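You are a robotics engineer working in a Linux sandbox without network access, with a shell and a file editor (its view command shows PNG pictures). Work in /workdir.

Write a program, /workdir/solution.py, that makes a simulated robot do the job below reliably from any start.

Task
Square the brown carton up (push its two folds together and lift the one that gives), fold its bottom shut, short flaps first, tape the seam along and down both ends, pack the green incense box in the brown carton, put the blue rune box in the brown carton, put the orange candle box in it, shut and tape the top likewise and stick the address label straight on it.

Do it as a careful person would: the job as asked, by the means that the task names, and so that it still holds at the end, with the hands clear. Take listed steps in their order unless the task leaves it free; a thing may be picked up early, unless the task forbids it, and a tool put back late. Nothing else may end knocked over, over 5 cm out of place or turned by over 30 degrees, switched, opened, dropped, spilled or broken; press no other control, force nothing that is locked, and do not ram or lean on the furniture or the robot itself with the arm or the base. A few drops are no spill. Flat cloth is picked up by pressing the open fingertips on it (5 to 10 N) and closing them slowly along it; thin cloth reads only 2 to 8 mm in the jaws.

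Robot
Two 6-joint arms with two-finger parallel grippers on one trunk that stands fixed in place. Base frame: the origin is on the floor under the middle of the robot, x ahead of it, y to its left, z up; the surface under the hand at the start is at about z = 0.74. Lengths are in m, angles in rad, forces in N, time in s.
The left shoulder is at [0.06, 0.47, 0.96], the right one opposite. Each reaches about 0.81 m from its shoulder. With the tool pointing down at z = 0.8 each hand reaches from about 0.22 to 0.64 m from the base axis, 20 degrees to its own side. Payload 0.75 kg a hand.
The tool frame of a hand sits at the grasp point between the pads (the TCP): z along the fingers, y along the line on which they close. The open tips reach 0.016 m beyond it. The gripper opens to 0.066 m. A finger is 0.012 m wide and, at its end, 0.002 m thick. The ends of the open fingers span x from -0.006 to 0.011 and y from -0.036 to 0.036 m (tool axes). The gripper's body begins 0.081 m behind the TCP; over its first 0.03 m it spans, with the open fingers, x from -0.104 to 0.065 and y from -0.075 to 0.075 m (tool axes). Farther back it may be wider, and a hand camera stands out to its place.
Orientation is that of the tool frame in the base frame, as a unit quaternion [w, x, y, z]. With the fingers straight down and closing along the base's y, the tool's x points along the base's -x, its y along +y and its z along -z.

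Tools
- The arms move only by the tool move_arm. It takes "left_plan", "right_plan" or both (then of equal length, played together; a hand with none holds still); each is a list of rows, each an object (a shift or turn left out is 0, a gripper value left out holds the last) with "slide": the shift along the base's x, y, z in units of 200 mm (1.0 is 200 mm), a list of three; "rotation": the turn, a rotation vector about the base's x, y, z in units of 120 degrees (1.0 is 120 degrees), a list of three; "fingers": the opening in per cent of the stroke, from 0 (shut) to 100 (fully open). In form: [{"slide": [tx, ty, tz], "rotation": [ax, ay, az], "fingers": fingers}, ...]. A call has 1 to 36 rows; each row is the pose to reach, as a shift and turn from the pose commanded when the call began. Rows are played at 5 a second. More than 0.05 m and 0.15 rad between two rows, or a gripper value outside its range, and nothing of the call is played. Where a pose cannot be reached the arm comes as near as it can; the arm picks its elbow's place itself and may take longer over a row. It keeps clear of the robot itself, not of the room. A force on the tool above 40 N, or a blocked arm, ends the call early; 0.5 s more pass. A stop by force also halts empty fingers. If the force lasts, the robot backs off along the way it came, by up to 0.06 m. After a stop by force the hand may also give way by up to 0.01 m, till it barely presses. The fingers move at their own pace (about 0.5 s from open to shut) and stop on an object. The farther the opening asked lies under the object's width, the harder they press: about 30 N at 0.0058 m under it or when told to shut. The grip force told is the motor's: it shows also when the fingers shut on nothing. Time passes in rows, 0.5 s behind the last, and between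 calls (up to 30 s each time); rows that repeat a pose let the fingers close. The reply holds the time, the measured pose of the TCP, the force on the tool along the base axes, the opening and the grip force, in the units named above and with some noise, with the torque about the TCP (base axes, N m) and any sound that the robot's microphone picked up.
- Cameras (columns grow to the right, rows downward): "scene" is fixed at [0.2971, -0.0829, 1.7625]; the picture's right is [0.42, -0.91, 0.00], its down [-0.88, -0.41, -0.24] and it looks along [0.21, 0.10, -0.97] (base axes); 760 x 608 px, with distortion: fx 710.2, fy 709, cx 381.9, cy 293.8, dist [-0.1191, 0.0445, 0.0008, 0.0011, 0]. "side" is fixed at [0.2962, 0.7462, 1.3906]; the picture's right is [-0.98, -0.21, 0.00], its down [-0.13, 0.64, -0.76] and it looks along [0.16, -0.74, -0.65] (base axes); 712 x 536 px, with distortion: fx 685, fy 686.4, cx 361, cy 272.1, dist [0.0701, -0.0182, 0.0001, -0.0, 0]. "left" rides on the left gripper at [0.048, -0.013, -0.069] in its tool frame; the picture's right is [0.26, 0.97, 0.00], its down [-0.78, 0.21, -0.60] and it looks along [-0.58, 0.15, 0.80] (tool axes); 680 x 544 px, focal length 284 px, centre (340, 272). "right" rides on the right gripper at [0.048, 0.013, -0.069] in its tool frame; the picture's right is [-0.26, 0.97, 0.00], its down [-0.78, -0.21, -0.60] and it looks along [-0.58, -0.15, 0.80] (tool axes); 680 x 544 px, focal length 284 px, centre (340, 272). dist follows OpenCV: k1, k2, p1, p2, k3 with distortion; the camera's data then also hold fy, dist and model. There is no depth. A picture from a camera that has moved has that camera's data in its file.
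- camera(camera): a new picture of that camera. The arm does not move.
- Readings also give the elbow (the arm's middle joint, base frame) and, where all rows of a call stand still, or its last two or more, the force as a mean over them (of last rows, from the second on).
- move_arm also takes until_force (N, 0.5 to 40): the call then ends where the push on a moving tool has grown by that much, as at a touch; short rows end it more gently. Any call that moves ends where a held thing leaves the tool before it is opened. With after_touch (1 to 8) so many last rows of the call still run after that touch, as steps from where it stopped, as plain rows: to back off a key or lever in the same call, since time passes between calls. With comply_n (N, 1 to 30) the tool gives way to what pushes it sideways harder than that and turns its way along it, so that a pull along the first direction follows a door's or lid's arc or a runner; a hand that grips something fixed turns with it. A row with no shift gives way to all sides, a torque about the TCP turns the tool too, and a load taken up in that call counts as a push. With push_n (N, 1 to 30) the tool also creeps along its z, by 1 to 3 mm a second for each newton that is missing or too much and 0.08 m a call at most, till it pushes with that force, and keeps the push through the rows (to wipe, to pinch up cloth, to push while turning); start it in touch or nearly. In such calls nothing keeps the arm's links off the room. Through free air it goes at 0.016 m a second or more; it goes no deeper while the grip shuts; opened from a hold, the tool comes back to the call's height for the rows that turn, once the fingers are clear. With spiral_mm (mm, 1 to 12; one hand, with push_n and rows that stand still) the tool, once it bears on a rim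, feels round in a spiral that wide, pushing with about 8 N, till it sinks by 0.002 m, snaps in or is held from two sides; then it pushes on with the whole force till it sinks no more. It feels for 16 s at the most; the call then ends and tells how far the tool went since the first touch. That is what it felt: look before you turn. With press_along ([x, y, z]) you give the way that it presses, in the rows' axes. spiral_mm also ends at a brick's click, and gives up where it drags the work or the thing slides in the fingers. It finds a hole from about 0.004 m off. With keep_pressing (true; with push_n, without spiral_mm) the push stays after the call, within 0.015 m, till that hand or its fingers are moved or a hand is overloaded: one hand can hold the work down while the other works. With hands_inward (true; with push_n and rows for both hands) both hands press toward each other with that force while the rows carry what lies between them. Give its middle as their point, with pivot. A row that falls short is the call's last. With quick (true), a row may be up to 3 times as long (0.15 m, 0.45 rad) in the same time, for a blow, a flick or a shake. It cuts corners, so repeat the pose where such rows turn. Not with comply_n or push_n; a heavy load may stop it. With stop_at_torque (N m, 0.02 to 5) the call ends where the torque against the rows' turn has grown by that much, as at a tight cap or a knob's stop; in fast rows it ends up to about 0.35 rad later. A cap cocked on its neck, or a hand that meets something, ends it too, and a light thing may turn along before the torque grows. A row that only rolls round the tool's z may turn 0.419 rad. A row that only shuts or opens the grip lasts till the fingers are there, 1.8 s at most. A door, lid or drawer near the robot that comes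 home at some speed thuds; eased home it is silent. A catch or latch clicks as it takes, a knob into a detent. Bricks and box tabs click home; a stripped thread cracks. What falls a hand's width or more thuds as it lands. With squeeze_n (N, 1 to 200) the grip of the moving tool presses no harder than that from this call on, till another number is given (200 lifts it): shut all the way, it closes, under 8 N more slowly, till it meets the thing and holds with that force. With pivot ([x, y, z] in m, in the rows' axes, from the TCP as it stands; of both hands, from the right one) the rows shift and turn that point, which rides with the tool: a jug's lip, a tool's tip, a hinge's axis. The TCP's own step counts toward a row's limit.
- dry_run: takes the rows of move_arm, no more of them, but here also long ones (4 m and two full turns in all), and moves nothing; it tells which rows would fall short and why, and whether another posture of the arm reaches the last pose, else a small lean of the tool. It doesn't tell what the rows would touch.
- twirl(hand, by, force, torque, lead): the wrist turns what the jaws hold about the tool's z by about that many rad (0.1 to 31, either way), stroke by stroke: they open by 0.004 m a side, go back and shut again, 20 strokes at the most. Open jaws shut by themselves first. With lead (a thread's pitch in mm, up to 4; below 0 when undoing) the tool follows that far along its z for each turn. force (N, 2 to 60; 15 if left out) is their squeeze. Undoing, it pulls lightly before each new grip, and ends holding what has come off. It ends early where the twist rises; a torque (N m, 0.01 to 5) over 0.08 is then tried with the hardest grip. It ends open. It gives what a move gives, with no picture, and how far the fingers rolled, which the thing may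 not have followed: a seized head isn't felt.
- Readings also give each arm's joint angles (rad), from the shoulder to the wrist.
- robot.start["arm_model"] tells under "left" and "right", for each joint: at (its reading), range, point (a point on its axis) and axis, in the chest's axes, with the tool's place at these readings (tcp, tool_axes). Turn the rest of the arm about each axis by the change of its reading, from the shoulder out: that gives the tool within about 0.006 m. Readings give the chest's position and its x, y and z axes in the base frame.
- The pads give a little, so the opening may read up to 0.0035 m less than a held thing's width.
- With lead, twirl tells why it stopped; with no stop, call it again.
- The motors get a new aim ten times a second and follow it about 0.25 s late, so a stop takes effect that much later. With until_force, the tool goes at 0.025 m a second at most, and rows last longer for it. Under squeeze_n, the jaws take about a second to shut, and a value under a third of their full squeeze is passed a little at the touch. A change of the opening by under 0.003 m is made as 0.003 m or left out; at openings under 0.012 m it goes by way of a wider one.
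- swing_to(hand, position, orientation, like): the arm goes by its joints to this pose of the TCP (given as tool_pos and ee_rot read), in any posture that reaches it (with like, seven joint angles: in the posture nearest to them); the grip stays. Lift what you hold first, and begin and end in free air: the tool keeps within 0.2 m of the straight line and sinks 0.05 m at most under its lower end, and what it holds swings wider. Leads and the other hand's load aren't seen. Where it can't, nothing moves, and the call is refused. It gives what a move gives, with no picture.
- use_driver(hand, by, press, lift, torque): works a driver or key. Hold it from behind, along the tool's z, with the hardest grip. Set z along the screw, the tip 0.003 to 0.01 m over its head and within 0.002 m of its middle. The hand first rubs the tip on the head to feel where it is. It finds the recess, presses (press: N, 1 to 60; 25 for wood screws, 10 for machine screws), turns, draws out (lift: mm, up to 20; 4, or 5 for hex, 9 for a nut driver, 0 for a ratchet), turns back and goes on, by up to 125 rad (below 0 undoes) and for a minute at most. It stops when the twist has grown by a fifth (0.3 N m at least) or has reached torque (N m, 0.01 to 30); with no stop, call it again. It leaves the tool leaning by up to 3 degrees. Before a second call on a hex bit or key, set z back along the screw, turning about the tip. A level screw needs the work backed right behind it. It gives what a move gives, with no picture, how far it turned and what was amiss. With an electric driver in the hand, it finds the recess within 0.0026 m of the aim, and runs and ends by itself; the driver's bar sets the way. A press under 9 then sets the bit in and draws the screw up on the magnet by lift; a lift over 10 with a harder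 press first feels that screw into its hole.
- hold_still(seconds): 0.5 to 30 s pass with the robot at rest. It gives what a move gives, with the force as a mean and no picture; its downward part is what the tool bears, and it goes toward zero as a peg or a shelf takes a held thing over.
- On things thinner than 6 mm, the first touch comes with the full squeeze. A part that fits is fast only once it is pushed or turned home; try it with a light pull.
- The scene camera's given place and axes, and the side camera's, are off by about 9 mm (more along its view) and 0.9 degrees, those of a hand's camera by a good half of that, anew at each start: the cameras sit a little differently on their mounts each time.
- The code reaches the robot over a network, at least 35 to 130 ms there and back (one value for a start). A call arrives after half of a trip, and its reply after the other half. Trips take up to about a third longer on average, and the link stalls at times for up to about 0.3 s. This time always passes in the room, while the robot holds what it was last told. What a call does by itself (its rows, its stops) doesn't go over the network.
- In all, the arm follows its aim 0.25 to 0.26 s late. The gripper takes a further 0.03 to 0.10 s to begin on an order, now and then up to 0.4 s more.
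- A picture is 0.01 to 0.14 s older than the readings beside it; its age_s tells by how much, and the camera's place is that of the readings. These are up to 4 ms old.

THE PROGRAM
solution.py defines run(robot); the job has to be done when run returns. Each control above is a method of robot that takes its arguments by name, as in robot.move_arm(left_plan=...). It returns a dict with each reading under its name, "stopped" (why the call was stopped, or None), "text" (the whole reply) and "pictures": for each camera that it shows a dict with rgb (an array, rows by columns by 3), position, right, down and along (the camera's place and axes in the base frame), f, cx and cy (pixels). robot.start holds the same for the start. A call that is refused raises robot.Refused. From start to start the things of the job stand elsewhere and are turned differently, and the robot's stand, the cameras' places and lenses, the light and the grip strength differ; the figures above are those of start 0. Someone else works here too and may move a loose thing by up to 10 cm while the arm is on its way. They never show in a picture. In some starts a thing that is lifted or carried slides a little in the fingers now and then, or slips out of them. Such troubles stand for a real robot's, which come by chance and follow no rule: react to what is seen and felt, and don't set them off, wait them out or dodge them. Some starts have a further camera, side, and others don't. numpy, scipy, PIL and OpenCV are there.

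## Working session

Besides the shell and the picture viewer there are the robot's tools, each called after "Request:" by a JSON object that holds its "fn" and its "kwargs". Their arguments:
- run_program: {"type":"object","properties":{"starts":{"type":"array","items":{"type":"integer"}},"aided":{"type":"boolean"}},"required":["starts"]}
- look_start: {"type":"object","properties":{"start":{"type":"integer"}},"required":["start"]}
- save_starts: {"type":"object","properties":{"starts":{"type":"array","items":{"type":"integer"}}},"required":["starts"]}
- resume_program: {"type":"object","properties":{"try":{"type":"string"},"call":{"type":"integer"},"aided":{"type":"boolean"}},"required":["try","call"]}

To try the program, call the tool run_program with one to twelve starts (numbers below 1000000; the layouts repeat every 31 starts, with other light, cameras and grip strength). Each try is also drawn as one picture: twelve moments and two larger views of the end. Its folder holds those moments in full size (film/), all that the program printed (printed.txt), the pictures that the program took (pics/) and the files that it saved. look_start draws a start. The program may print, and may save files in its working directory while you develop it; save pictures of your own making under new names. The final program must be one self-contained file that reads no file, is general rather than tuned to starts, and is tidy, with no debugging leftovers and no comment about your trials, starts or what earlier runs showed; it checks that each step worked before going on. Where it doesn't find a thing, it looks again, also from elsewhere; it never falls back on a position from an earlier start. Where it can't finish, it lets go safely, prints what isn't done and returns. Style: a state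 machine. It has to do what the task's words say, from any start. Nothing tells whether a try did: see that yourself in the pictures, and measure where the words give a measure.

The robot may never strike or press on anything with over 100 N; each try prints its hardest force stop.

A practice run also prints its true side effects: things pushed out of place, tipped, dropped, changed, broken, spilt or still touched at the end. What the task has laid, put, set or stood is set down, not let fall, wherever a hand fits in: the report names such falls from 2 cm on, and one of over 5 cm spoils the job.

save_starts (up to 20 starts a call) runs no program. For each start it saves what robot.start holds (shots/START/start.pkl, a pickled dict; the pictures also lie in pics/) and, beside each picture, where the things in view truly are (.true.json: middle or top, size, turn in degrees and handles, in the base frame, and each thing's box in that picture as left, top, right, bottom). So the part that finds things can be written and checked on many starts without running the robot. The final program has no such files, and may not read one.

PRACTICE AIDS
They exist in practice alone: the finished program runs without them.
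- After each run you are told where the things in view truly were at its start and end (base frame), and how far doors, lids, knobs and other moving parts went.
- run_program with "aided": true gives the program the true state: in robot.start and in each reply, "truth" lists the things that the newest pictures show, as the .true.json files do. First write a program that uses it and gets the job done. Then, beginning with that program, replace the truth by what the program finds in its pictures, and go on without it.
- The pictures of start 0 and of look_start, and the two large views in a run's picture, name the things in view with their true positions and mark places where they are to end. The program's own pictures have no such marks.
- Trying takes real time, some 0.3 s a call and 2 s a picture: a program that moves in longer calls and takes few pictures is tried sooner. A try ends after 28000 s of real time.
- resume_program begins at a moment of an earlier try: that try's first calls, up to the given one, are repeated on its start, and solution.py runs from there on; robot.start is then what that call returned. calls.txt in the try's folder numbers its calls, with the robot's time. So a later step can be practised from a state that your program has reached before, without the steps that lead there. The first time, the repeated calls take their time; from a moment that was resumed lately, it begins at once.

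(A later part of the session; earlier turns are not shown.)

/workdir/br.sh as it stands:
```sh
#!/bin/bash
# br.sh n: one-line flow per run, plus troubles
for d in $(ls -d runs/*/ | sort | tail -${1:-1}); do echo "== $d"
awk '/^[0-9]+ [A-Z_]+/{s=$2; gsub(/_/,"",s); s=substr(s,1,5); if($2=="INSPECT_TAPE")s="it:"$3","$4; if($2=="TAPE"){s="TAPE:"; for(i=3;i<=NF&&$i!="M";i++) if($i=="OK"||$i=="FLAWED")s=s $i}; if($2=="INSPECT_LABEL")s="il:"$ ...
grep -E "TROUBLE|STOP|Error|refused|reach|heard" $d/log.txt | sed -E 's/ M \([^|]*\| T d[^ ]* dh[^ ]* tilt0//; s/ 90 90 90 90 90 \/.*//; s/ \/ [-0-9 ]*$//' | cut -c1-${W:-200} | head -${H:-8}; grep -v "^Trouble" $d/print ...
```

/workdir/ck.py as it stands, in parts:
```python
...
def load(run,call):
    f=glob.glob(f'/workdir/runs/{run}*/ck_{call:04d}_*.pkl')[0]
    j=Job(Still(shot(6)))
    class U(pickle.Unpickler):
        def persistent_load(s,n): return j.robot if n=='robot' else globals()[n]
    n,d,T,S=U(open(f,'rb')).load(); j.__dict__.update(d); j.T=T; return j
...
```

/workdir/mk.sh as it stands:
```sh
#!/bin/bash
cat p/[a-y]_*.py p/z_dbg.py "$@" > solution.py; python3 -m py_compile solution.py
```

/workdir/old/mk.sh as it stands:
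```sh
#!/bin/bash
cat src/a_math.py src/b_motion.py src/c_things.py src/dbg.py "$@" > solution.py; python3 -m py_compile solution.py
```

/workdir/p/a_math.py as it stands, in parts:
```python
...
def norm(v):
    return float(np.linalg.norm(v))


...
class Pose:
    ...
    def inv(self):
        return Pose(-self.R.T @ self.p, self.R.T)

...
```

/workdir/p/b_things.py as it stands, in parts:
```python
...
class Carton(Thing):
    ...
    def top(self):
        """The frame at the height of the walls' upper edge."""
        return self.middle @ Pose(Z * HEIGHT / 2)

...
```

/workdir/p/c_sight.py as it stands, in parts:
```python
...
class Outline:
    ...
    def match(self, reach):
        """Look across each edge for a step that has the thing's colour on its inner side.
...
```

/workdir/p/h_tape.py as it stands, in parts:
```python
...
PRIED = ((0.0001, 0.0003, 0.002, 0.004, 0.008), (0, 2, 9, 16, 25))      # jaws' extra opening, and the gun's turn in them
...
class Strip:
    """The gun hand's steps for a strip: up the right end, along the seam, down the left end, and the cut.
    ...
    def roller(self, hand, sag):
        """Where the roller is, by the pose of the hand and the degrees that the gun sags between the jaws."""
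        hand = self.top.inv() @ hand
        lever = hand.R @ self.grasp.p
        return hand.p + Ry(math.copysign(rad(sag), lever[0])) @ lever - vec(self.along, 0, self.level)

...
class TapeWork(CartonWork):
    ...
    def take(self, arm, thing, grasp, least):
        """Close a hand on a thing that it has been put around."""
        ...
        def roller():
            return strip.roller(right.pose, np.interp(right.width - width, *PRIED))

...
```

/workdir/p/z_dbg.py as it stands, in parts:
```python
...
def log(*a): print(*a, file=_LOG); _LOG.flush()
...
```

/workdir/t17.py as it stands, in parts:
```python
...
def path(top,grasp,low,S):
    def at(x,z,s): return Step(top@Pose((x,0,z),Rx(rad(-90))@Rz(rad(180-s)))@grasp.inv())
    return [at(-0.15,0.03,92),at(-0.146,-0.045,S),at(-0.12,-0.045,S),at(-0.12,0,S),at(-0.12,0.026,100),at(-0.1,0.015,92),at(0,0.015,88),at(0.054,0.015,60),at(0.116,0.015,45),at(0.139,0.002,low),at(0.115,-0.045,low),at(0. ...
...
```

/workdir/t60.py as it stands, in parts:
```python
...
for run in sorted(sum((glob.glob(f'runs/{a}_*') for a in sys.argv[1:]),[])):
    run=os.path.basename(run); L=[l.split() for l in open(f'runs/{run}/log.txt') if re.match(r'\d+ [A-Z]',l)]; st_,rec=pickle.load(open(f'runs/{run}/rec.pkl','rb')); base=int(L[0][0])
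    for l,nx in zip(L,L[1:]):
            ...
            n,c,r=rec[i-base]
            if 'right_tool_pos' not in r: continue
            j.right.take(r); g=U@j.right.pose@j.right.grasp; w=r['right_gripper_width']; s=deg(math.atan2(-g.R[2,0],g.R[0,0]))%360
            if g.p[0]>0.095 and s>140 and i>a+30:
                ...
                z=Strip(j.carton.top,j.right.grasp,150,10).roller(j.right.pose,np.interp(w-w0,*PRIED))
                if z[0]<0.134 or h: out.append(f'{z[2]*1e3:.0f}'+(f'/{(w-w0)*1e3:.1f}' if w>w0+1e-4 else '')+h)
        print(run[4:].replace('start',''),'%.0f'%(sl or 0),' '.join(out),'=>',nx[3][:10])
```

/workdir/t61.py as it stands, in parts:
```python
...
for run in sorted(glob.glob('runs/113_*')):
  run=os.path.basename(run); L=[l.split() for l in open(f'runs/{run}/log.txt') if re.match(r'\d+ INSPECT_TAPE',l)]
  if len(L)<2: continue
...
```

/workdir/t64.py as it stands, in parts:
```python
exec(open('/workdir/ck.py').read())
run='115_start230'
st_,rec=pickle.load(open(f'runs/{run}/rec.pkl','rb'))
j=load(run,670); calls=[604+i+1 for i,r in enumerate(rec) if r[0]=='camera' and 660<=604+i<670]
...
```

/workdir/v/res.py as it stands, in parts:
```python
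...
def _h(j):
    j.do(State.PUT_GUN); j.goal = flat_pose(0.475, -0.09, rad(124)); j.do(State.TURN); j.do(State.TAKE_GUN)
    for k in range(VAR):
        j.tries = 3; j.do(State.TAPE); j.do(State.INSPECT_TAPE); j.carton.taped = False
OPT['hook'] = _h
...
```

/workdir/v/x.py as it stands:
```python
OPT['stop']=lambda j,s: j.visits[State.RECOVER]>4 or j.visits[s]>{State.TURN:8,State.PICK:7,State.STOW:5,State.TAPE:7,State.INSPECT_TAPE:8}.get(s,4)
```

```bash
cd /workdir && export OMP_NUM_THREADS=1 OPENBLAS_NUM_THREADS=1 && cat > t65.py <<'E'
"""whole strips: t65.py RUNNO.. (only flawed ones unless ALL=1)"""
exec(open('/workdir/ck.py').read())
import re
for run in sorted(sum((glob.glob(f'runs/{a}*') for a in sys.argv[1:]),[])):
    run=os.path.basename(run); L=[l.split() for l in open(f'runs/{run}/log.txt') if re.match(r'\d+ [A-Z]',l)]; st_,rec=pickle.load(open(f'runs/{run}/rec.pkl','rb')); base=int(L[0][0])
    for l,nx in zip(L,L[1:]):
        if l[1]!='TAPE' or nx[1]!='INSPECT_TAPE': continue
        if 'FLAWED' not in l and '.' not in nx[2][:17]+nx[3][:5] and not os.environ.get('ALL'): continue
        a,e=int(l[0]),int(nx[0]); j=load(run,e); U=j.carton.top.inv(); out=[]; w0=None; last=None
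        for i in range(a,e):
            n,c,r=rec[i-base]
            if 'right_tool_pos' not in r: continue
            j.right.take(r); w=r['right_gripper_width']; w0=w0 or w; h=str(r.get('heard') or '').replace('rip','r').replace('snap','S').replace(', ','')
            z=Strip(j.carton.top,j.right.grasp,150,10,0).roller(j.right.pose,np.interp(w-w0,*PRIED)); s=f'{z[0]*1e3:.0f},{z[2]*1e3:.0f}'+(f'/{(w-w0)*1e3:.1f}' if w>w0+1e-4 else '')+h
            if (z[2]<0.035 and abs(z[0])<0.15 or h) and (last is None or norm(z-last)>0.002 or h): out.append(s); last=z
        print(run[4:].replace('start',''),a,'F%.0f'%j.right.squeeze if hasattr(j.right,'squeeze') else '',' '.join(out),'=>',nx[2][:17],nx[3][:5])
E
python3 t65.py 113_start228; grep -n -B3 -A3 FLAWED runs/113_start228/log.txt | cut -c1-230
```

```text
228 596 F25 -149,25 -147,25 -139,-42 -141,-47 -143,-47 -125,-50 -126,-55/0.4rSr -129,-62/2.0 -128,-53/2.8Sr -127,-44/2.8 -128,-34/2.8r -127,-22/2.8 -127,-11/2.8r -127,-7/2.8 -110,22/0.2 -102,22/0.2 -104,26/0.2 -97,15/0.2 -6,27S -6,33 99,14 142,-2 141,-6 125,-12/0.2 124,-20/0.2 125,-36/0.4 125,-46/0.8 183,31/0.8rS => ................. M
33-565 TURN cf0.95 w0.93 M (454,-67,793) h123 90 87 87 47 44 | T d(-6,6,1) dh0.1 tilt0 90 86 86 44 44 / 90 90 90 90
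34-580 TAKE_GUN cf0.92 w21.6 M (454,-67,793) h123 90 87 87 47 44 | T d(-6,6,1) dh0.1 tilt0 90 86 86 44 44 / 90 90 90 90
35-  #598 swing_to was refused: it found no way there; nothing moved
36:596 TAPE rg0.83/16(-5,1,-4) cf0.92 FLAWED M (455,-67,793) h123 90 90 90 90 90 | T d(4,14,1) dh-1.8 tilt1 90 87 87 49 52 / 90 90 90 90
37-656 INSPECT_TAPE .................-0.13 M (447,-76,793) h124 90 90 90 51 53 | T d(-3,5,1) dh0.4 tilt0 90 87 87 49 52 / 90 90 90 90
38-659 TAPE rg0.84/11(-0,2,-5) rg0.63/10(-2,1,-4) cf0.95 OK M (447,-76,793) h124 90 90 90 90 90 | T d(-4,6,1) dh0.2 tilt0 90 90 90 90 90 / 90 90 90 90
39-717 INSPECT_TAPE #################0.43 #####0.46 M (447,-76,793) h125 90 90 90 90 90 | T d(-4,5,1) dh0.6 tilt0 90 90 90 90 90 / 90 90 90 90
```

```bash
cd /workdir && cp -r p old/p_120 && ./mk.sh v/x.py
```

```text
(no output)
```

Request:
{"fn": "run_program", "kwargs": {"starts": [234,237,239,240,242,243,244], "aided": true}}

```text
start 234: the program ran to its end; ended at 1701 s after 966 calls; force stops 0; side effects: none; picture: runs/121_start234/film.png
truly, at the start (base frame, m): brown carton middle [0.432, -0.016, 0.742], turned -112.0 degrees; green incense box middle [0.358, 0.227, 0.762], turned -2.0 degrees; brown carton inside top [0.39, 0.001, 0.818], turned -112.0 degrees; blue rune box middle [0.353, -0.384, 0.765], turned -87.0 degrees; orange candle box middle [0.45, -0.356, 0.774], turned -76.0 degrees; address label middle [0.371, 0.361, 0.824], turned -5.0 degrees; brown carton left bottom flap middle [0.366, 0.049, 0.748], turned to 0.0 degrees (shut 90.0, open 0.0); brown carton front bottom flap middle [0.349, 0.018, 0.742], turned to 0.0 degrees (shut 90.0, open 0.0); brown carton left wall middle [0.445, 0.017, 0.748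], turned to 2.0 degrees (shut 90.0, open 0.0); order board middle [0.368, 0.326, 0.744], turned -5.0 degrees; brown carton back bottom flap middle [0.293, -0.121, 0.751], turned to 0.0 degrees (shut 90.0, open 0.0); brown carton back wall middle [0.375, -0.155, 0.751], turned to 178.0 degrees (shut 90.0, open 0.0); label feeder middle [0.374, 0.387, 0.786], turned -5.0 degrees; brown carton left top flap middle [0.524, -0.015, 0.748], turned to 0.0 degrees (shut 90.0, open 0.0); brown carton back top flap middle [0.458, -0.188, 0.751], turned to 0.0 degrees (shut 90.0, open 0.0); brown carton front top flap middle [0.514, -0.049, 0.742], turned to 0.0 degrees (shut 90.0, open 0.0)
truly, at the end (base frame, m): brown carton middle [0.541, -0.05, 0.792], turned -56.0 degrees; green incense box middle [0.445, -0.126, 0.76], turned -56.0 degrees; brown carton inside top [0.477, -0.093, 0.748], turned -56.0 degrees; blue rune box middle [0.518, -0.116, 0.763], turned -56.0 degrees; orange candle box middle [0.473, -0.041, 0.772], turned 124.0 degrees; address label middle [0.458, -0.104, 0.845], turned -144.0 degrees; brown carton back top flap middle [0.445, -0.115, 0.843], turned to 90.1 degrees (shut 90.0, open 0.0); brown carton back wall middle [0.414, -0.136, 0.792], turned to 90.1 degrees (shut 90.0, open 0.0); label feeder middle [0.374, 0.387, 0.786], turned -5.0 degrees; order board middle [0.368, 0.326, 0.744], turned -5.0 degrees; brown carton left top flap middle [0.436, -0.032, 0.839], turned to 89.8 degrees (shut 90.0, open 0.0); brown carton right top flap middle [0.519, -0.154, 0.839], turned to 89.8 degrees (shut 90.0, open 0.0); brown carton left wall middle [0.414, 0.0, 0.792], turned to 89.9 degrees (shut 90.0, open 0.0); brown carton back bottom flap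 middle [0.445, -0.115, 0.742], turned to 90.0 degrees (shut 90.0, open 0.0); brown carton front top flap middle [0.509, -0.071, 0.843], turned to 90.1 degrees (shut 90.0, open 0.0); brown carton left bottom flap middle [0.436, -0.032, 0.745], turned to 89.7 degrees (shut 90.0, open 0.0)
truly, parts that move: brown carton left bottom flap turns from 90 (shut) to 0 (open) degrees: 0 at the start, -22.5 to 90 on the way, 89.7 at the end; brown carton front bottom flap turns from 90 (shut) to 0 (open) degrees: 0 at the start, -0.1 to 90.3 on the way, 90 at the end; brown carton left wall turns from 90 (shut) to 0 (open) degrees: 2 at the start, 2 to 108.8 on the way, 89.9 at the end; brown carton back bottom flap turns from 90 (shut) to 0 (open) degrees: 0 at the start, -1.8 to 90.3 on the way, 90 at the end; brown carton back wall turns from 90 (shut) to 0 (open) degrees: 178 at the start, 71.2 to 178 on the way, 90.1 at the end; brown carton left top flap turns from 90 (shut) to 0 (open) degrees: 0 at the start, -43.1 to 98.5 on the way, 89.8 at the end; brown carton back top flap turns from 90 (shut) to 0 (open) degrees: 0 at the start, -41.2 to 90.3 on the way, 90.1 at the end; brown carton front top flap turns from 90 (shut) to 0 (open) degrees: 0 at the start, -41.8 to 90.3 on the way, 90.1 at the end
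Trouble as I tried to press the long flaps in: the carton is not as expected
Trouble as I tried to pick a box up: stopped in row 7 (right hand): the held thing left the tool; the commanded pose is now the measured one
Trouble as I tried to tape the seam: right hand out of reach, approached as far as the arm can
The job is done.

start 237: the program ran to its end; ended at 1270 s after 717 calls; force stops 0; side effects: none; picture: runs/121_start237/film.png
truly, at the start (base frame, m): brown carton middle [0.415, 0.035, 0.742], turned -90.0 degrees; green incense box middle [0.351, 0.301, 0.762], turned -81.0 degrees; brown carton inside top [0.37, 0.035, 0.818], turned -90.0 degrees; blue rune box middle [0.526, -0.352, 0.765], turned -166.0 degrees; orange candle box middle [0.572, -0.442, 0.774], turned -155.0 degrees; address label middle [0.485, 0.315, 0.824], turned -84.0 degrees; brown carton left bottom flap middle [0.33, 0.07, 0.748], turned to 0.0 degrees (shut 90.0, open 0.0); brown carton left wall middle [0.415, 0.07, 0.748], turned to 2.0 degrees (shut 90.0, open 0.0); brown carton front bottom flap middle [0.326, 0.035, 0.742], turned to 0.0 degrees (shut 90.0, open 0.0); brown carton back bottom flap middle [0.326, -0.115, 0.751], turned to 0.0 degrees (shut 90.0, open 0.0); brown carton back wall middle [0.415, -0.115, 0.751], turned to 178.0 degrees (shut 90.0, open 0.0); brown carton left top flap middle [0.5, 0.07, 0.748], turned to 0.0 degrees (shut 90.0, open 0.0); brown carton front top flap middle [0.504, 0.035, 0.742], turned to 0.0 degrees (shut 90.0, open 0.0); brown carton back top flap middle [0.504, -0.115, 0.751], turned to 0.0 degrees (shut 90.0, open 0.0); label feeder middle [0.511, 0.317, 0.786], turned -84.0 degrees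; order board middle [0.45, 0.311, 0.744], turned -84.0 degrees
truly, at the end (base frame, m): brown carton middle [0.538, -0.044, 0.792], turned -57.0 degrees; green incense box middle [0.444, -0.121, 0.76], turned -59.0 degrees; brown carton inside top [0.473, -0.086, 0.748], turned -57.0 degrees; blue rune box middle [0.514, -0.109, 0.763], turned 122.0 degrees; orange candle box middle [0.47, -0.033, 0.772], turned -59.0 degrees; address label middle [0.497, -0.065, 0.846], turned -146.0 degrees; brown carton back wall middle [0.409, -0.128, 0.792], turned to 90.1 degrees (shut 90.0, open 0.0); brown carton back top flap middle [0.441, -0.107, 0.843], turned to 89.9 degrees (shut 90.0, open 0.0); brown carton left top flap middle [0.433, -0.024, 0.839], turned to 89.9 degrees (shut 90.0, open 0.0); brown carton right top flap middle [0.513, -0.148, 0.839], turned to 89.9 degrees (shut 90.0, open 0.0); brown carton left wall middle [0.412, 0.008, 0.792], turned to 89.9 degrees (shut 90.0, open 0.0); order board middle [0.45, 0.311, 0.744], turned -84.0 degrees; brown carton back bottom flap middle [0.441, -0.107, 0.742], turned to 90.0 degrees (shut 90.0, open 0.0); brown carton front top flap middle [0.506, -0.065, 0.843], turned to 90.2 degrees (shut 90.0, open 0.0); label feeder middle [0.511, 0.317, 0.786], turned -84.0 degrees; brown carton right wall middle [0.534, -0.18, 0.792], turned to 89.9 degrees (shut 90.0, open 0.0)
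truly, parts that move: brown carton left bottom flap turns from 90 (shut) to 0 (open) degrees: 0 at the start, -22.4 to 95.1 on the way, 89.7 at the end; brown carton left wall turns from 90 (shut) to 0 (open) degrees: 2 at the start, 2 to 109 on the way, 89.9 at the end; brown carton front bottom flap turns from 90 (shut) to 0 (open) degrees: 0 at the start, -1.5 to 90.3 on the way, 90 at the end; brown carton back bottom flap turns from 90 (shut) to 0 (open) degrees: 0 at the start, -1.4 to 90.3 on the way, 90 at the end; brown carton back wall turns from 90 (shut) to 0 (open) degrees: 178 at the start, 71 to 178 on the way, 90.1 at the end; brown carton left top flap turns from 90 (shut) to 0 (open) degrees: 0 at the start, -42.4 to 99.1 on the way, 89.9 at the end; brown carton front top flap turns from 90 (shut) to 0 (open) degrees: 0 at the start, -39.1 to 90.3 on the way, 90.2 at the end; brown carton back top flap turns from 90 (shut) to 0 (open) degrees: 0 at the start, -40.7 to 90.3 on the way, 89.9 at the end
Trouble as I tried to pick a box up: the blue rune box is not where it was
The job is done.

start 239: the program ran to its end; ended at 1348 s after 755 calls; force stops 0; side effects: none; picture: runs/121_start239/film.png
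truly, at the start (base frame, m): brown carton middle [0.379, 0.041, 0.742], turned -76.0 degrees; green incense box middle [0.368, 0.354, 0.762], turned -110.0 degrees; brown carton inside top [0.336, 0.03, 0.818], turned -76.0 degrees; blue rune box middle [0.503, -0.303, 0.765], turned 172.0 degrees; orange candle box middle [0.512, -0.404, 0.774], turned -177.0 degrees; address label middle [0.492, 0.302, 0.824], turned -113.0 degrees; brown carton back wall middle [0.415, -0.104, 0.751], turned to 178.0 degrees (shut 90.0, open 0.0); brown carton back bottom flap middle [0.329, -0.126, 0.751], turned to 0.0 degrees (shut 90.0, open 0.0); brown carton left wall middle [0.37, 0.075, 0.748], turned to 2.0 degrees (shut 90.0, open 0.0); brown carton left top flap middle [0.453, 0.096, 0.748], turned to 0.0 degrees (shut 90.0, open 0.0); brown carton back top flap middle [0.501, -0.083, 0.751], turned to 0.0 degrees (shut 90.0, open 0.0); brown carton front top flap middle [0.465, 0.063, 0.742], turned to 0.0 degrees (shut 90.0, open 0.0); brown carton left bottom flap middle [0.288, 0.055, 0.748], turned to 0.0 degrees (shut 90.0, open 0.0); label feeder middle [0.516, 0.292, 0.786], turned -113.0 degrees; brown carton front bottom flap middle [0.293, 0.02, 0.742], turned to 0.0 degrees (shut 90.0, open 0.0); order board middle [0.46, 0.315, 0.744], turned -113.0 degrees
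truly, at the end (base frame, m): brown carton middle [0.534, -0.034, 0.792], turned -56.0 degrees; green incense box middle [0.44, -0.111, 0.76], turned 124.0 degrees; orange candle box middle [0.467, -0.028, 0.772], turned -57.0 degrees; address label middle [0.447, -0.089, 0.845], turned -145.0 degrees; brown carton back wall middle [0.407, -0.121, 0.792], turned to 90.1 degrees (shut 90.0, open 0.0); brown carton back top flap middle [0.439, -0.099, 0.843], turned to 90.0 degrees (shut 90.0, open 0.0); brown carton left top flap middle [0.429, -0.017, 0.839], turned to 89.9 degrees (shut 90.0, open 0.0); red tape gun middle [0.365, -0.415, 0.778], turned -82.0 degrees; brown carton left wall middle [0.408, 0.015, 0.792], turned to 89.9 degrees (shut 90.0, open 0.0); brown carton right top flap middle [0.512, -0.138, 0.839], turned to 89.9 degrees (shut 90.0, open 0.0); brown carton back bottom flap middle [0.439, -0.099, 0.742], turned to 90.0 degrees (shut 90.0, open 0.0); order board middle [0.46, 0.315, 0.744], turned -113.0 degrees; brown carton front top flap middle [0.503, -0.056, 0.843], turned to 90.2 degrees (shut 90.0, open 0.0); label feeder middle [0.516, 0.291, 0.786], turned -113.0 degrees; tape gun board middle [0.426, -0.426, 0.744], turned 178.0 degrees; brown carton left bottom flap middle [0.429, -0.017, 0.745], turned to 89.7 degrees (shut 90.0, open 0.0)
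truly, parts that move: brown carton back wall turns from 90 (shut) to 0 (open) degrees: 178 at the start, 71.4 to 178 on the way, 90.1 at the end; brown carton back bottom flap turns from 90 (shut) to 0 (open) degrees: 0 at the start, -1.5 to 90.3 on the way, 90 at the end; brown carton left wall turns from 90 (shut) to 0 (open) degrees: 2 at the start, 2 to 108.6 on the way, 89.9 at the end; brown carton left top flap turns from 90 (shut) to 0 (open) degrees: 0 at the start, -43.2 to 96.9 on the way, 89.9 at the end; brown carton back top flap turns from 90 (shut) to 0 (open) degrees: 0 at the start, -40.8 to 90.3 on the way, 90 at the end; brown carton front top flap turns from 90 (shut) to 0 (open) degrees: 0 at the start, -40.4 to 90.3 on the way, 90.2 at the end; brown carton left bottom flap turns from 90 (shut) to 0 (open) degrees: 0 at the start, -21.7 to 93.8 on the way, 89.7 at the end; brown carton front bottom flap turns from 90 (shut) to 0 (open) degrees: 0 at the start, -1.4 to 90.3 on the way, 90 at the end
Trouble as I tried to square the carton: the carton has stayed flat
The job is done.

start 240: the program ran to its end; ended at 1224 s after 689 calls; force stops 0; side effects: none; picture: runs/121_start240/film.png
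truly, at the start (base frame, m): green incense box middle [0.412, 0.271, 0.762], turned -91.0 degrees; brown carton inside top [0.42, -0.015, 0.818], turned -90.0 degrees; blue rune box middle [0.568, -0.399, 0.765], turned -172.0 degrees; orange candle box middle [0.605, -0.493, 0.774], turned -161.0 degrees; address label middle [0.547, 0.262, 0.824], turned -94.0 degrees; brown carton back bottom flap middle [0.376, -0.165, 0.751], turned to 0.0 degrees (shut 90.0, open 0.0); brown carton right bottom flap middle [0.38, -0.2, 0.744], turned to -0.0 degrees (shut 90.0, open 0.0); brown carton back wall middle [0.465, -0.165, 0.751], turned to 178.0 degrees (shut 90.0, open 0.0); brown carton front bottom flap middle [0.376, -0.015, 0.742], turned to 0.0 degrees (shut 90.0, open 0.0); brown carton right wall middle [0.465, -0.2, 0.744], turned to 2.0 degrees (shut 90.0, open 0.0); brown carton left bottom flap middle [0.38, 0.02, 0.748], turned to 0.0 degrees (shut 90.0, open 0.0); brown carton left wall middle [0.465, 0.02, 0.748], turned to 2.0 degrees (shut 90.0, open 0.0); brown carton back top flap middle [0.554, -0.165, 0.751], turned to 0.0 degrees (shut 90.0, open 0.0); brown carton right top flap middle [0.55, -0.2, 0.744], turned to -0.0 degrees (shut 90.0, open 0.0); brown carton front top flap middle [0.554, -0.015, 0.742], turned to 0.0 degrees (shut 90.0, open 0.0); brown carton left top flap middle [0.55, 0.02, 0.748], turned to 0.0 degrees (shut 90.0, open 0.0)
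truly, at the end (base frame, m): brown carton middle [0.557, -0.039, 0.792], turned -55.0 degrees; green incense box middle [0.463, -0.119, 0.76], turned -56.0 degrees; brown carton inside top [0.494, -0.083, 0.748], turned -55.0 degrees; blue rune box middle [0.538, -0.105, 0.763], turned -56.0 degrees; orange candle box middle [0.488, -0.032, 0.772], turned -56.0 degrees; address label middle [0.517, -0.062, 0.845], turned -144.0 degrees; brown carton back wall middle [0.431, -0.127, 0.792], turned to 90.2 degrees (shut 90.0, open 0.0); brown carton back top flap middle [0.462, -0.105, 0.843], turned to 89.9 degrees (shut 90.0, open 0.0); brown carton left top flap middle [0.452, -0.022, 0.839], turned to 89.9 degrees (shut 90.0, open 0.0); brown carton right top flap middle [0.536, -0.143, 0.839], turned to 89.9 degrees (shut 90.0, open 0.0); brown carton left wall middle [0.43, 0.009, 0.792], turned to 89.8 degrees (shut 90.0, open 0.0); brown carton back bottom flap middle [0.462, -0.105, 0.742], turned to 90.0 degrees (shut 90.0, open 0.0); brown carton front top flap middle [0.526, -0.061, 0.843], turned to 90.2 degrees (shut 90.0, open 0.0); brown carton left bottom flap middle [0.452, -0.022, 0.745], turned to 89.7 degrees (shut 90.0, open 0.0); order board middle [0.512, 0.264, 0.744], turned -94.0 degrees; brown carton right wall middle [0.558, -0.175, 0.792], turned to 89.8 degrees (shut 90.0, open 0.0)
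truly, parts that move: brown carton back bottom flap turns from 90 (shut) to 0 (open) degrees: 0 at the start, -1.4 to 90.3 on the way, 90 at the end; brown carton right bottom flap turns from 90 (shut) to 0 (open) degrees: -0 at the start, -22.5 to 99.9 on the way, 89.7 at the end; brown carton back wall turns from 90 (shut) to 0 (open) degrees: 178 at the start, 70.8 to 178 on the way, 90.2 at the end; brown carton front bottom flap turns from 90 (shut) to 0 (open) degrees: 0 at the start, -1.5 to 90.3 on the way, 90 at the end; brown carton right wall turns from 90 (shut) to 0 (open) degrees: 2 at the start, 2 to 109.2 on the way, 89.8 at the end; brown carton left bottom flap turns from 90 (shut) to 0 (open) degrees: 0 at the start, -21.2 to 92.2 on the way, 89.7 at the end; brown carton left wall turns from 90 (shut) to 0 (open) degrees: 2 at the start, 2 to 109.2 on the way, 89.8 at the end; brown carton back top flap turns from 90 (shut) to 0 (open) degrees: 0 at the start, -40.6 to 90.3 on the way, 89.9 at the end
The job is done.

start 242: the program ran to its end; ended at 1245 s after 722 calls; force stops 0; side effects: none; picture: runs/121_start242/film.png
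truly, at the start (base frame, m): green incense box middle [0.365, 0.285, 0.762], turned -87.0 degrees; brown carton inside top [0.42, 0.035, 0.818], turned -90.0 degrees; blue rune box middle [0.455, -0.359, 0.765], turned -117.0 degrees; orange candle box middle [0.554, -0.382, 0.774], turned -106.0 degrees; address label middle [0.5, 0.285, 0.824], turned -90.0 degrees; brown carton back bottom flap middle [0.376, -0.115, 0.751], turned to 0.0 degrees (shut 90.0, open 0.0); brown carton right bottom flap middle [0.38, -0.15, 0.744], turned to -0.0 degrees (shut 90.0, open 0.0); brown carton left bottom flap middle [0.38, 0.07, 0.748], turned to 0.0 degrees (shut 90.0, open 0.0); brown carton front bottom flap middle [0.376, 0.035, 0.742], turned to 0.0 degrees (shut 90.0, open 0.0); brown carton back wall middle [0.465, -0.115, 0.751], turned to 178.0 degrees (shut 90.0, open 0.0); brown carton left wall middle [0.465, 0.07, 0.748], turned to 2.0 degrees (shut 90.0, open 0.0); brown carton right wall middle [0.465, -0.15, 0.744], turned to 2.0 degrees (shut 90.0, open 0.0); label feeder middle [0.526, 0.285, 0.786], turned -90.0 degrees; order board middle [0.465, 0.285, 0.744], turned -90.0 degrees; brown carton left top flap middle [0.55, 0.07, 0.748], turned to 0.0 degrees (shut 90.0, open 0.0); brown carton back top flap middle [0.554, -0.115, 0.751], turned to 0.0 degrees (shut 90.0, open 0.0)
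truly, at the end (base frame, m): brown carton middle [0.539, -0.049, 0.792], turned -58.0 degrees; green incense box middle [0.444, -0.124, 0.76], turned -58.0 degrees; brown carton inside top [0.474, -0.09, 0.748], turned -58.0 degrees; blue rune box middle [0.516, -0.112, 0.763], turned -58.0 degrees; orange candle box middle [0.469, -0.039, 0.772], turned 31.0 degrees; address label middle [0.504, -0.067, 0.845], turned -148.0 degrees; brown carton back wall middle [0.409, -0.131, 0.792], turned to 90.1 degrees (shut 90.0, open 0.0); brown carton back top flap middle [0.441, -0.111, 0.843], turned to 89.8 degrees (shut 90.0, open 0.0); brown carton left top flap middle [0.435, -0.028, 0.839], turned to 89.7 degrees (shut 90.0, open 0.0); brown carton right top flap middle [0.513, -0.152, 0.839], turned to 89.7 degrees (shut 90.0, open 0.0); brown carton left wall middle [0.414, 0.005, 0.792], turned to 89.9 degrees (shut 90.0, open 0.0); order board middle [0.465, 0.285, 0.744], turned -90.0 degrees; brown carton back bottom flap middle [0.441, -0.111, 0.742], turned to 90.0 degrees (shut 90.0, open 0.0); brown carton front top flap middle [0.507, -0.069, 0.843], turned to 90.0 degrees (shut 90.0, open 0.0); label feeder middle [0.526, 0.285, 0.786], turned -90.0 degrees; brown carton left bottom flap middle [0.435, -0.028, 0.745], turned to 89.7 degrees (shut 90.0, open 0.0)
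truly, parts that move: brown carton back bottom flap turns from 90 (shut) to 0 (open) degrees: 0 at the start, -1.4 to 90.3 on the way, 90 at the end; brown carton right bottom flap turns from 90 (shut) to 0 (open) degrees: -0 at the start, -21.7 to 97.1 on the way, 89.7 at the end; brown carton left bottom flap turns from 90 (shut) to 0 (open) degrees: 0 at the start, -21.1 to 92.5 on the way, 89.7 at the end; brown carton front bottom flap turns from 90 (shut) to 0 (open) degrees: 0 at the start, -1.6 to 90.3 on the way, 90 at the end; brown carton back wall turns from 90 (shut) to 0 (open) degrees: 178 at the start, 70.1 to 178 on the way, 90.1 at the end; brown carton left wall turns from 90 (shut) to 0 (open) degrees: 2 at the start, 2 to 109.9 on the way, 89.9 at the end; brown carton right wall turns from 90 (shut) to 0 (open) degrees: 2 at the start, 2 to 109.9 on the way, 89.9 at the end; brown carton left top flap turns from 90 (shut) to 0 (open) degrees: 0 at the start, -41.3 to 94.3 on the way, 89.7 at the end
The job is done.

start 243: the program ran to its end; ended at 1276 s after 732 calls; force stops 0; side effects: none; picture: runs/121_start243/film.png
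truly, at the start (base frame, m): brown carton middle [0.434, 0.065, 0.742], turned -82.0 degrees; green incense box middle [0.449, 0.366, 0.762], turned -76.0 degrees; brown carton inside top [0.39, 0.059, 0.818], turned -82.0 degrees; blue rune box middle [0.653, -0.505, 0.765], turned 67.0 degrees; orange candle box middle [0.553, -0.488, 0.774], turned 78.0 degrees; address label middle [0.581, 0.392, 0.824], turned -79.0 degrees; brown carton back bottom flap middle [0.366, -0.095, 0.751], turned to 0.0 degrees (shut 90.0, open 0.0); brown carton back wall middle [0.454, -0.083, 0.751], turned to 178.0 degrees (shut 90.0, open 0.0); brown carton front bottom flap middle [0.346, 0.053, 0.742], turned to 0.0 degrees (shut 90.0, open 0.0); brown carton left bottom flap middle [0.345, 0.088, 0.748], turned to 0.0 degrees (shut 90.0, open 0.0); brown carton back top flap middle [0.542, -0.071, 0.751], turned to 0.0 degrees (shut 90.0, open 0.0); brown carton left wall middle [0.429, 0.1, 0.748], turned to 2.0 degrees (shut 90.0, open 0.0); brown carton front top flap middle [0.522, 0.077, 0.742], turned to 0.0 degrees (shut 90.0, open 0.0); red tape gun middle [0.58, -0.343, 0.778], turned 172.0 degrees; brown carton left top flap middle [0.513, 0.112, 0.748], turned to 0.0 degrees (shut 90.0, open 0.0); carton leaflet middle [0.716, 0.014, 0.873], turned -92.0 degrees
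truly, at the end (base frame, m): brown carton middle [0.544, -0.042, 0.792], turned -56.0 degrees; green incense box middle [0.451, -0.119, 0.76], turned -56.0 degrees; brown carton inside top [0.481, -0.085, 0.748], turned -56.0 degrees; blue rune box middle [0.521, -0.111, 0.763], turned 123.0 degrees; orange candle box middle [0.472, -0.036, 0.772], turned -146.0 degrees; address label middle [0.503, -0.064, 0.845], turned -146.0 degrees; brown carton back wall middle [0.418, -0.129, 0.792], turned to 90.2 degrees (shut 90.0, open 0.0); brown carton back top flap middle [0.449, -0.107, 0.843], turned to 89.9 degrees (shut 90.0, open 0.0); brown carton left top flap middle [0.439, -0.025, 0.839], turned to 89.9 degrees (shut 90.0, open 0.0); brown carton right top flap middle [0.523, -0.146, 0.839], turned to 89.9 degrees (shut 90.0, open 0.0); brown carton left wall middle [0.418, 0.007, 0.792], turned to 89.8 degrees (shut 90.0, open 0.0); brown carton back bottom flap middle [0.449, -0.107, 0.742], turned to 90.0 degrees (shut 90.0, open 0.0); brown carton front top flap middle [0.513, -0.064, 0.843], turned to 90.2 degrees (shut 90.0, open 0.0); brown carton left bottom flap middle [0.439, -0.025, 0.745], turned to 89.7 degrees (shut 90.0, open 0.0); brown carton right wall middle [0.544, -0.178, 0.792], turned to 89.8 degrees (shut 90.0, open 0.0); brown carton front bottom flap middle [0.513, -0.064, 0.742], turned to 90.0 degrees (shut 90.0, open 0.0)
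truly, parts that move: brown carton back bottom flap turns from 90 (shut) to 0 (open) degrees: 0 at the start, -1.4 to 90.3 on the way, 90 at the end; brown carton back wall turns from 90 (shut) to 0 (open) degrees: 178 at the start, 70.5 to 178 on the way, 90.2 at the end; brown carton front bottom flap turns from 90 (shut) to 0 (open) degrees: 0 at the start, 0 to 90.3 on the way, 90 at the end; brown carton left bottom flap turns from 90 (shut) to 0 (open) degrees: 0 at the start, -21.7 to 90 on the way, 89.7 at the end; brown carton back top flap turns from 90 (shut) to 0 (open) degrees: 0 at the start, -40.5 to 90.3 on the way, 89.9 at the end; brown carton left wall turns from 90 (shut) to 0 (open) degrees: 2 at the start, 2 to 109.5 on the way, 89.8 at the end; brown carton front top flap turns from 90 (shut) to 0 (open) degrees: 0 at the start, -36.6 to 90.3 on the way, 90.2 at the end; brown carton left top flap turns from 90 (shut) to 0 (open) degrees: 0 at the start, -41.6 to 96.1 on the way, 89.9 at the end
The job is done.

start 244: the program ran to its end; ended at 1316 s after 717 calls; force stops 0; side effects: none; picture: runs/121_start244/film.png
truly, at the start (base frame, m): brown carton middle [0.36, 0.048, 0.742], turned -75.0 degrees; green incense box middle [0.441, 0.25, 0.762], turned -10.0 degrees; brown carton inside top [0.317, 0.037, 0.818], turned -75.0 degrees; blue rune box middle [0.425, -0.522, 0.765], turned -20.0 degrees; orange candle box middle [0.437, -0.421, 0.774], turned -9.0 degrees; address label middle [0.471, 0.382, 0.824], turned -13.0 degrees; brown carton left bottom flap middle [0.269, 0.061, 0.748], turned to 0.0 degrees (shut 90.0, open 0.0); brown carton left wall middle [0.352, 0.082, 0.748], turned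 to 2.0 degrees (shut 90.0, open 0.0); brown carton back bottom flap middle [0.312, -0.119, 0.751], turned to 0.0 degrees (shut 90.0, open 0.0); brown carton front bottom flap middle [0.274, 0.026, 0.742], turned to 0.0 degrees (shut 90.0, open 0.0); brown carton back wall middle [0.398, -0.097, 0.751], turned to 178.0 degrees (shut 90.0, open 0.0); brown carton left top flap middle [0.434, 0.104, 0.748], turned to 0.0 degrees (shut 90.0, open 0.0); brown carton back top flap middle [0.484, -0.074, 0.751], turned to 0.0 degrees (shut 90.0, open 0.0); brown carton front top flap middle [0.446, 0.071, 0.742], turned to 0.0 degrees (shut 90.0, open 0.0); red tape gun middle [0.583, -0.442, 0.778], turned 85.0 degrees; tape gun board middle [0.524, -0.424, 0.744], turned -15.0 degrees
truly, at the end (base frame, m): brown carton middle [0.538, -0.047, 0.792], turned -57.0 degrees; green incense box middle [0.438, -0.112, 0.76], turned 119.0 degrees; brown carton inside top [0.474, -0.089, 0.748], turned -57.0 degrees; address label middle [0.452, -0.1, 0.845], turned -146.0 degrees; brown carton back wall middle [0.41, -0.131, 0.792], turned to 90.2 degrees (shut 90.0, open 0.0); brown carton back top flap middle [0.442, -0.111, 0.843], turned to 90.1 degrees (shut 90.0, open 0.0); brown carton left top flap middle [0.434, -0.028, 0.839], turned to 89.8 degrees (shut 90.0, open 0.0); brown carton right top flap middle [0.514, -0.151, 0.839], turned to 89.8 degrees (shut 90.0, open 0.0); brown carton left wall middle [0.413, 0.004, 0.792], turned to 89.8 degrees (shut 90.0, open 0.0); brown carton back bottom flap middle [0.442, -0.111, 0.742], turned to 90.0 degrees (shut 90.0, open 0.0); brown carton front top flap middle [0.506, -0.068, 0.843], turned to 90.1 degrees (shut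 90.0, open 0.0); order board middle [0.463, 0.348, 0.744], turned -13.0 degrees; brown carton left bottom flap middle [0.434, -0.028, 0.745], turned to 89.7 degrees (shut 90.0, open 0.0); label feeder middle [0.477, 0.407, 0.786], turned -13.0 degrees; brown carton right wall middle [0.535, -0.183, 0.792], turned to 89.8 degrees (shut 90.0, open 0.0); brown carton front bottom flap middle [0.506, -0.068, 0.742], turned to 90.0 degrees (shut 90.0, open 0.0)
truly, parts that move: brown carton left bottom flap turns from 90 (shut) to 0 (open) degrees: 0 at the start, -21.6 to 92.5 on the way, 89.7 at the end; brown carton left wall turns from 90 (shut) to 0 (open) degrees: 2 at the start, 2 to 109 on the way, 89.8 at the end; brown carton back bottom flap turns from 90 (shut) to 0 (open) degrees: 0 at the start, -1.5 to 90.3 on the way, 90 at the end; brown carton front bottom flap turns from 90 (shut) to 0 (open) degrees: 0 at the start, -1.4 to 90.3 on the way, 90 at the end; brown carton back wall turns from 90 (shut) to 0 (open) degrees: 178 at the start, 71 to 178 on the way, 90.2 at the end; brown carton left top flap turns from 90 (shut) to 0 (open) degrees: 0 at the start, -41.5 to 98.5 on the way, 89.8 at the end; brown carton back top flap turns from 90 (shut) to 0 (open) degrees: 0 at the start, -41.4 to 90.3 on the way, 90.1 at the end; brown carton front top flap turns from 90 (shut) to 0 (open) degrees: 0 at the start, -38.5 to 90.3 on the way, 90.1 at the end
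Trouble as I tried to pick a box up: the green incense box is not where it was
The job is done.
```

```bash
cd /workdir && ./br.sh 7
```

```text
== runs/121_start234/
SURVE LINEU SQUAR STAND TRUEU BEND SHORT SHORT LONGF CREAS!226 RECOV TURN TAKEG TAPE:OK it:##0.61,##...0.02 TAPE:OK it:##0.58,##0.51 PUTGU TURN TIPOV STAND SPREA SPREA PICK STOW PICK STOW PICK!571 RECOV PICK STOW SHORT LONGF CREAS TURN TAKEG TAPE:OK it:##0.61,##...0.03 TAPE:!796 RECOV TAPE:OK it:##0.62,##0.57 PUTGU PEEL STICK il:True addre(2,22,53)2 M2.3 
226 CREASE TROUBLE #240 the carton is not as expected ['crease_long_flaps', 'watch'] cf0.90 last0.41 M (434,7,866) h97 90 87 87 45 45 | T d(7,-6,-0) dh-10.2 tilt2 90 86 86 43 43
  #523 swing_to was refused: it found no way there; nothing moved
  #585 STOP stopped in row 7 (right hand): the held thing left the tool; the commanded pose is now the measured one
571 PICK TROUBLE #585 stopped in row 7 (right hand): the held thing left the tool; the commanded pose is now the measured one ['follow', 'play', 'check'] cf1.00 w54.2 last1.00 90 -43 -42 -41 -42
  #843 right hand out of reach, approached as far as the arm can row 36 (row 36: the arm would meet the robot's body; short by 0.003 m and 0.017 rad)
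796 TAPE TROUBLE #843 right hand out of reach, approached as far as the arm can ['follow', 'play', 'check'] rg0.79/4(-1,5,2) rg0.76/4(-1,5,2) cf0.73 last0.73
The job is done.
== runs/121_start237/
SURVE LINEU SQUAR STAND BEND SHORT LONGF CREAS TURN TAKEG TAPE:OK it:##0.46,##0.51 PUTGU TURN TIPOV STAND SPREA SPREA PICK STOW PICK!418 RECOV PICK STOW PICK STOW SHORT LONGF CREAS TURN TAKEG TAPE:OK it:##0.44,##0.60 PUTGU PEEL STICK il:True addre(5,-31,54)1 M0.6 
  #224 swing_to was refused: it found no way there; nothing moved
  #288 swing_to was refused: it found no way there; nothing moved
418 PICK TROUBLE #426 the blue rune box is not where it was ['pick', 'come_to', 'confirm'] last0.20 90 -42 -42 -41 -38
  #595 swing_to was refused: it found no way there; nothing moved
  #663 swing_to was refused: it found no way there; nothing moved
The job is done.
== runs/121_start239/
SURVE LINEU SQUAR!73 RECOV LINEU SQUAR STAND BEND SHORT SHORT LONGF CREAS TURN TAKEG TAPE:OK it:##0.59,##0.62 PUTGU TURN TIPOV STAND SPREA SPREA PICK STOW PICK STOW PICK STOW SHORT LONGF CREAS TURN TAKEG TAPE:OK it:##0.54,##0.60 PUTGU PEEL STICK il:True addre(4,26,53)1 M0.9 
73 SQUARE TROUBLE #90 the carton has stayed flat ['square'] cf0.87 feel(3,-2) last0.87 2 0 -0 0 -0
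  #283 swing_to was refused: it found no way there; nothing moved
  #457 swing_to was refused: it found no way there; nothing moved
  #635 swing_to was refused: it found no way there; nothing moved
The job is done.
== runs/121_start240/
SURVE SQUAR STAND TRUEU BEND SHORT LONGF CREAS TURN TAKEG TAPE:OK it:##0.44,##0.45 PUTGU TURN TIPOV STAND SPREA SPREA PICK STOW PICK STOW PICK STOW SHORT LONGF CREAS TURN TAKEG TAPE:OK it:##0.47,##0.55 PUTGU PEEL STICK il:True addre(4,-31,53)1 M2.0 
The job is done.
== runs/121_start242/
SURVE LINEU SQUAR STAND BEND SHORT LONGF CREAS TURN TAKEG TAPE:OK it:##0.59,##0.47 PUTGU TURN TIPOV STAND SPREA SPREA PICK STOW PICK STOW PICK STOW SHORT LONGF CREAS TURN TAKEG TAPE:OK it:##0.52,##0.57 PUTGU PEEL STICK il:True addre(3,-38,53)-0 M-0.3 
  #223 swing_to was refused: it found no way there; nothing moved
  #294 swing_to was refused: it found no way there; nothing moved
  #590 swing_to was refused: it found no way there; nothing moved
  #661 swing_to was refused: it found no way there; nothing moved
The job is done.
== runs/121_start243/
SURVE LINEU SQUAR STAND TRUEU BEND SHORT SHORT LONGF TURN CREAS TURN TAKEG TAPE:OK it:##0.58,##0.55 PUTGU TURN TIPOV STAND SPREA SPREA PICK STOW PICK STOW PICK STOW SHORT LONGF CREAS TURN TAKEG TAPE:OK it:##0.50,##0.53 PUTGU PEEL STICK il:True addre(5,-30,53)-0 M0.1 
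The job is done.
== runs/121_start244/
SURVE LINEU SQUAR STAND BEND SHORT LONGF CREAS TURN TAKEG TAPE:OK it:##0.59,##0.58 PUTGU TURN TIPOV STAND SPREA SPREA PICK!392 RECOV PICK STOW PICK STOW PICK STOW SHORT LONGF CREAS TURN TAKEG TAPE:OK it:##0.60,##0.60 PUTGU PEEL STICK il:True addre(3,24,53)1 M0.6 
392 PICK TROUBLE #399 the green incense box is not where it was ['pick', 'come_to', 'confirm'] last0.00 90 -42 -41 -41 -38
The job is done.
```

```bash
cd /workdir && export OMP_NUM_THREADS=1 OPENBLAS_NUM_THREADS=1 && ALL=1 python3 t65.py 121_start234 | cut -c1-700; grep -n "TAPE" runs/121_start234/log.txt | cut -c1-200; python3 t60.py 121 2>&1 | tail -20
```

```text
234 279 F33 -143,30 -147,28 -147,26 -148,24 -143,-46/0.2 -141,-49/0.2 -141,-52/0.2 -143,-53/0.2 -133,-54/0.2 -133,-51/0.2 -133,-45/0.2r -133,-33/0.2 -132,-23/0.2 -132,-12/0.2r -132,-9/0.2 -125,24/0.2 -111,22/0.2 -111,24/0.2 -112,32/0.2 -118,16/0.2r -98,20/0.2 -20,27/0.2rr -19,30/0.2 -19,33/0.2 92,17/0.2rrrr 132,0r 133,-3 133,-7/0.2r 123,5/0.2r 123,0/0.2 125,-13/0.5 127,-27/1.0 130,-51/2.0 176,-6S => ################# ##...
234 341 F33 -149,29 -143,-41 -143,-46 -131,-50 -131,-54/0.2 -130,-45/0.2r -130,-35/0.2 -130,-24/0.2 -130,-12/0.2r -130,-9/0.2 -123,20/0.2 -109,21/0.2 -109,26/0.2 -111,29/0.2 -102,14/0.2r -14,26rr -13,28 -13,31 91,14rrrr 136,0 136,-5 134,-9 122,-11r 119,-21/0.2r 119,-32/0.2 118,-39/0.2r 118,-43/0.2 176,-14/0.5S => ################# #####
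234 728 F33 -150,28 -148,29 -145,28 -146,31 -147,33 -138,-44 -142,-42 -143,-44 -141,-46 -131,-51r -133,-48/2.3 -134,-42/2.6Sr -133,-33/2.6r -133,-24/2.6 -134,-15/2.8r -134,-9/2.8 -113,24 -105,25 -105,27 -108,27 -109,30 -103,23r -17,32rr -16,35 89,21rrrr 134,8r 134,1 135,-0r 125,11r 126,7 128,-5/0.3 133,-25/1.0 136,-35/1.3 183,1/0.5S => ################# ##...
234 849 F34 407,252S -150,29 -140,-48 -142,-44 -143,-47 -128,-45r -128,-47/0.3 -128,-46/1.0Sr -130,-48/1.8 -130,-46/2.3Sr -130,-38/2.3 -130,-33/2.6r -130,-22/2.6 -130,-11/2.6r -130,-7/2.6 -113,27 -102,27 -104,27 -99,19r -12,31rr -12,33 91,16rrrrr 142,7 139,1 138,-4 127,-6r 127,1 126,-13 125,-25r 124,-35 124,-39r 185,-13/0.8Sr 185,65/0.8S -150,30 => ################# #####
14:279 TAPE rg0.69/16(-1,0,0) cf0.85 OK M (456,-68,866) h125 90 90 90 90 90 | T d(-3,2,0) dh-0.7 tilt0 90 90 90 90 90 / 0 -0 0 2
15:338 INSPECT_TAPE #################0.61 ##...0.02 M (458,-71,866) h125 90 90 90 90 90 | T d(-1,-1,0) dh0.2 tilt0 90 90 90 90 90 / 0 -0 0 2
16:341 TAPE rg0.79/20(2,3,1) rg0.53/20(-0,3,1) cf0.77 OK M (460,-70,866) h125 90 90 90 90 90 | T d(-3,6,0) dh-1.1 tilt0 90 90 90 90 90 / 0 -0 -1 1
17:403 INSPECT_TAPE #################0.58 #####0.51 M (463,-77,866) h126 90 90 90 90 90 | T d(0,-1,0) dh-0.1 tilt0 90 90 90 90 90 / 0 -0 -1 1
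39:728 TAPE rg0.69/3(-6,1,-1) rg0.78/3(-0,4,2) cf0.94 OK M (476,-88,793) h124 90 90 90 90 90 | T d(2,0,1) dh-0.2 tilt0 90 90 90 90 90 / 90 90 90 90
40:793 INSPECT_TAPE #################0.61 ##...0.03 M (475,-90,793) h124 90 90 90 90 90 | T d(1,-1,1) dh0.1 tilt0 90 90 90 90 90 / 90 90 90 90
42:796 TAPE TROUBLE #843 right hand out of reach, approached as far as the arm can ['follow', 'play', 'check'] rg0.79/4(-1,5,2) rg0.76/4(-1,5,2) cf0.73 last0.73 M (475,-89,793) h123 90 90 90 90 90 | T
44:849 TAPE rg0.77/4(-0,4,2) cf0.73 OK M (476,-91,793) h123 90 90 90 90 90 | T d(-2,3,1) dh-0.8 tilt0 90 90 90 90 90 / 90 90 90 90
45:906 INSPECT_TAPE #################0.62 #####0.57 M (479,-95,793) h124 90 90 90 90 90 | T d(1,-1,1) dh0.2 tilt0 90 90 90 90 90 / 90 90 90 90
Traceback (most recent call last):
  File "/workdir/t60.py", line 14, in <module>
    z=Strip(j.carton.top,j.right.grasp,150,10).roller(j.right.pose,np.interp(w-w0,*PRIED))
      ~~~~~^^^^^^^^^^^^^^^^^^^^^^^^^^^^^^^^^^^
TypeError: Strip.__init__() missing 1 required positional argument: 'bank'
```

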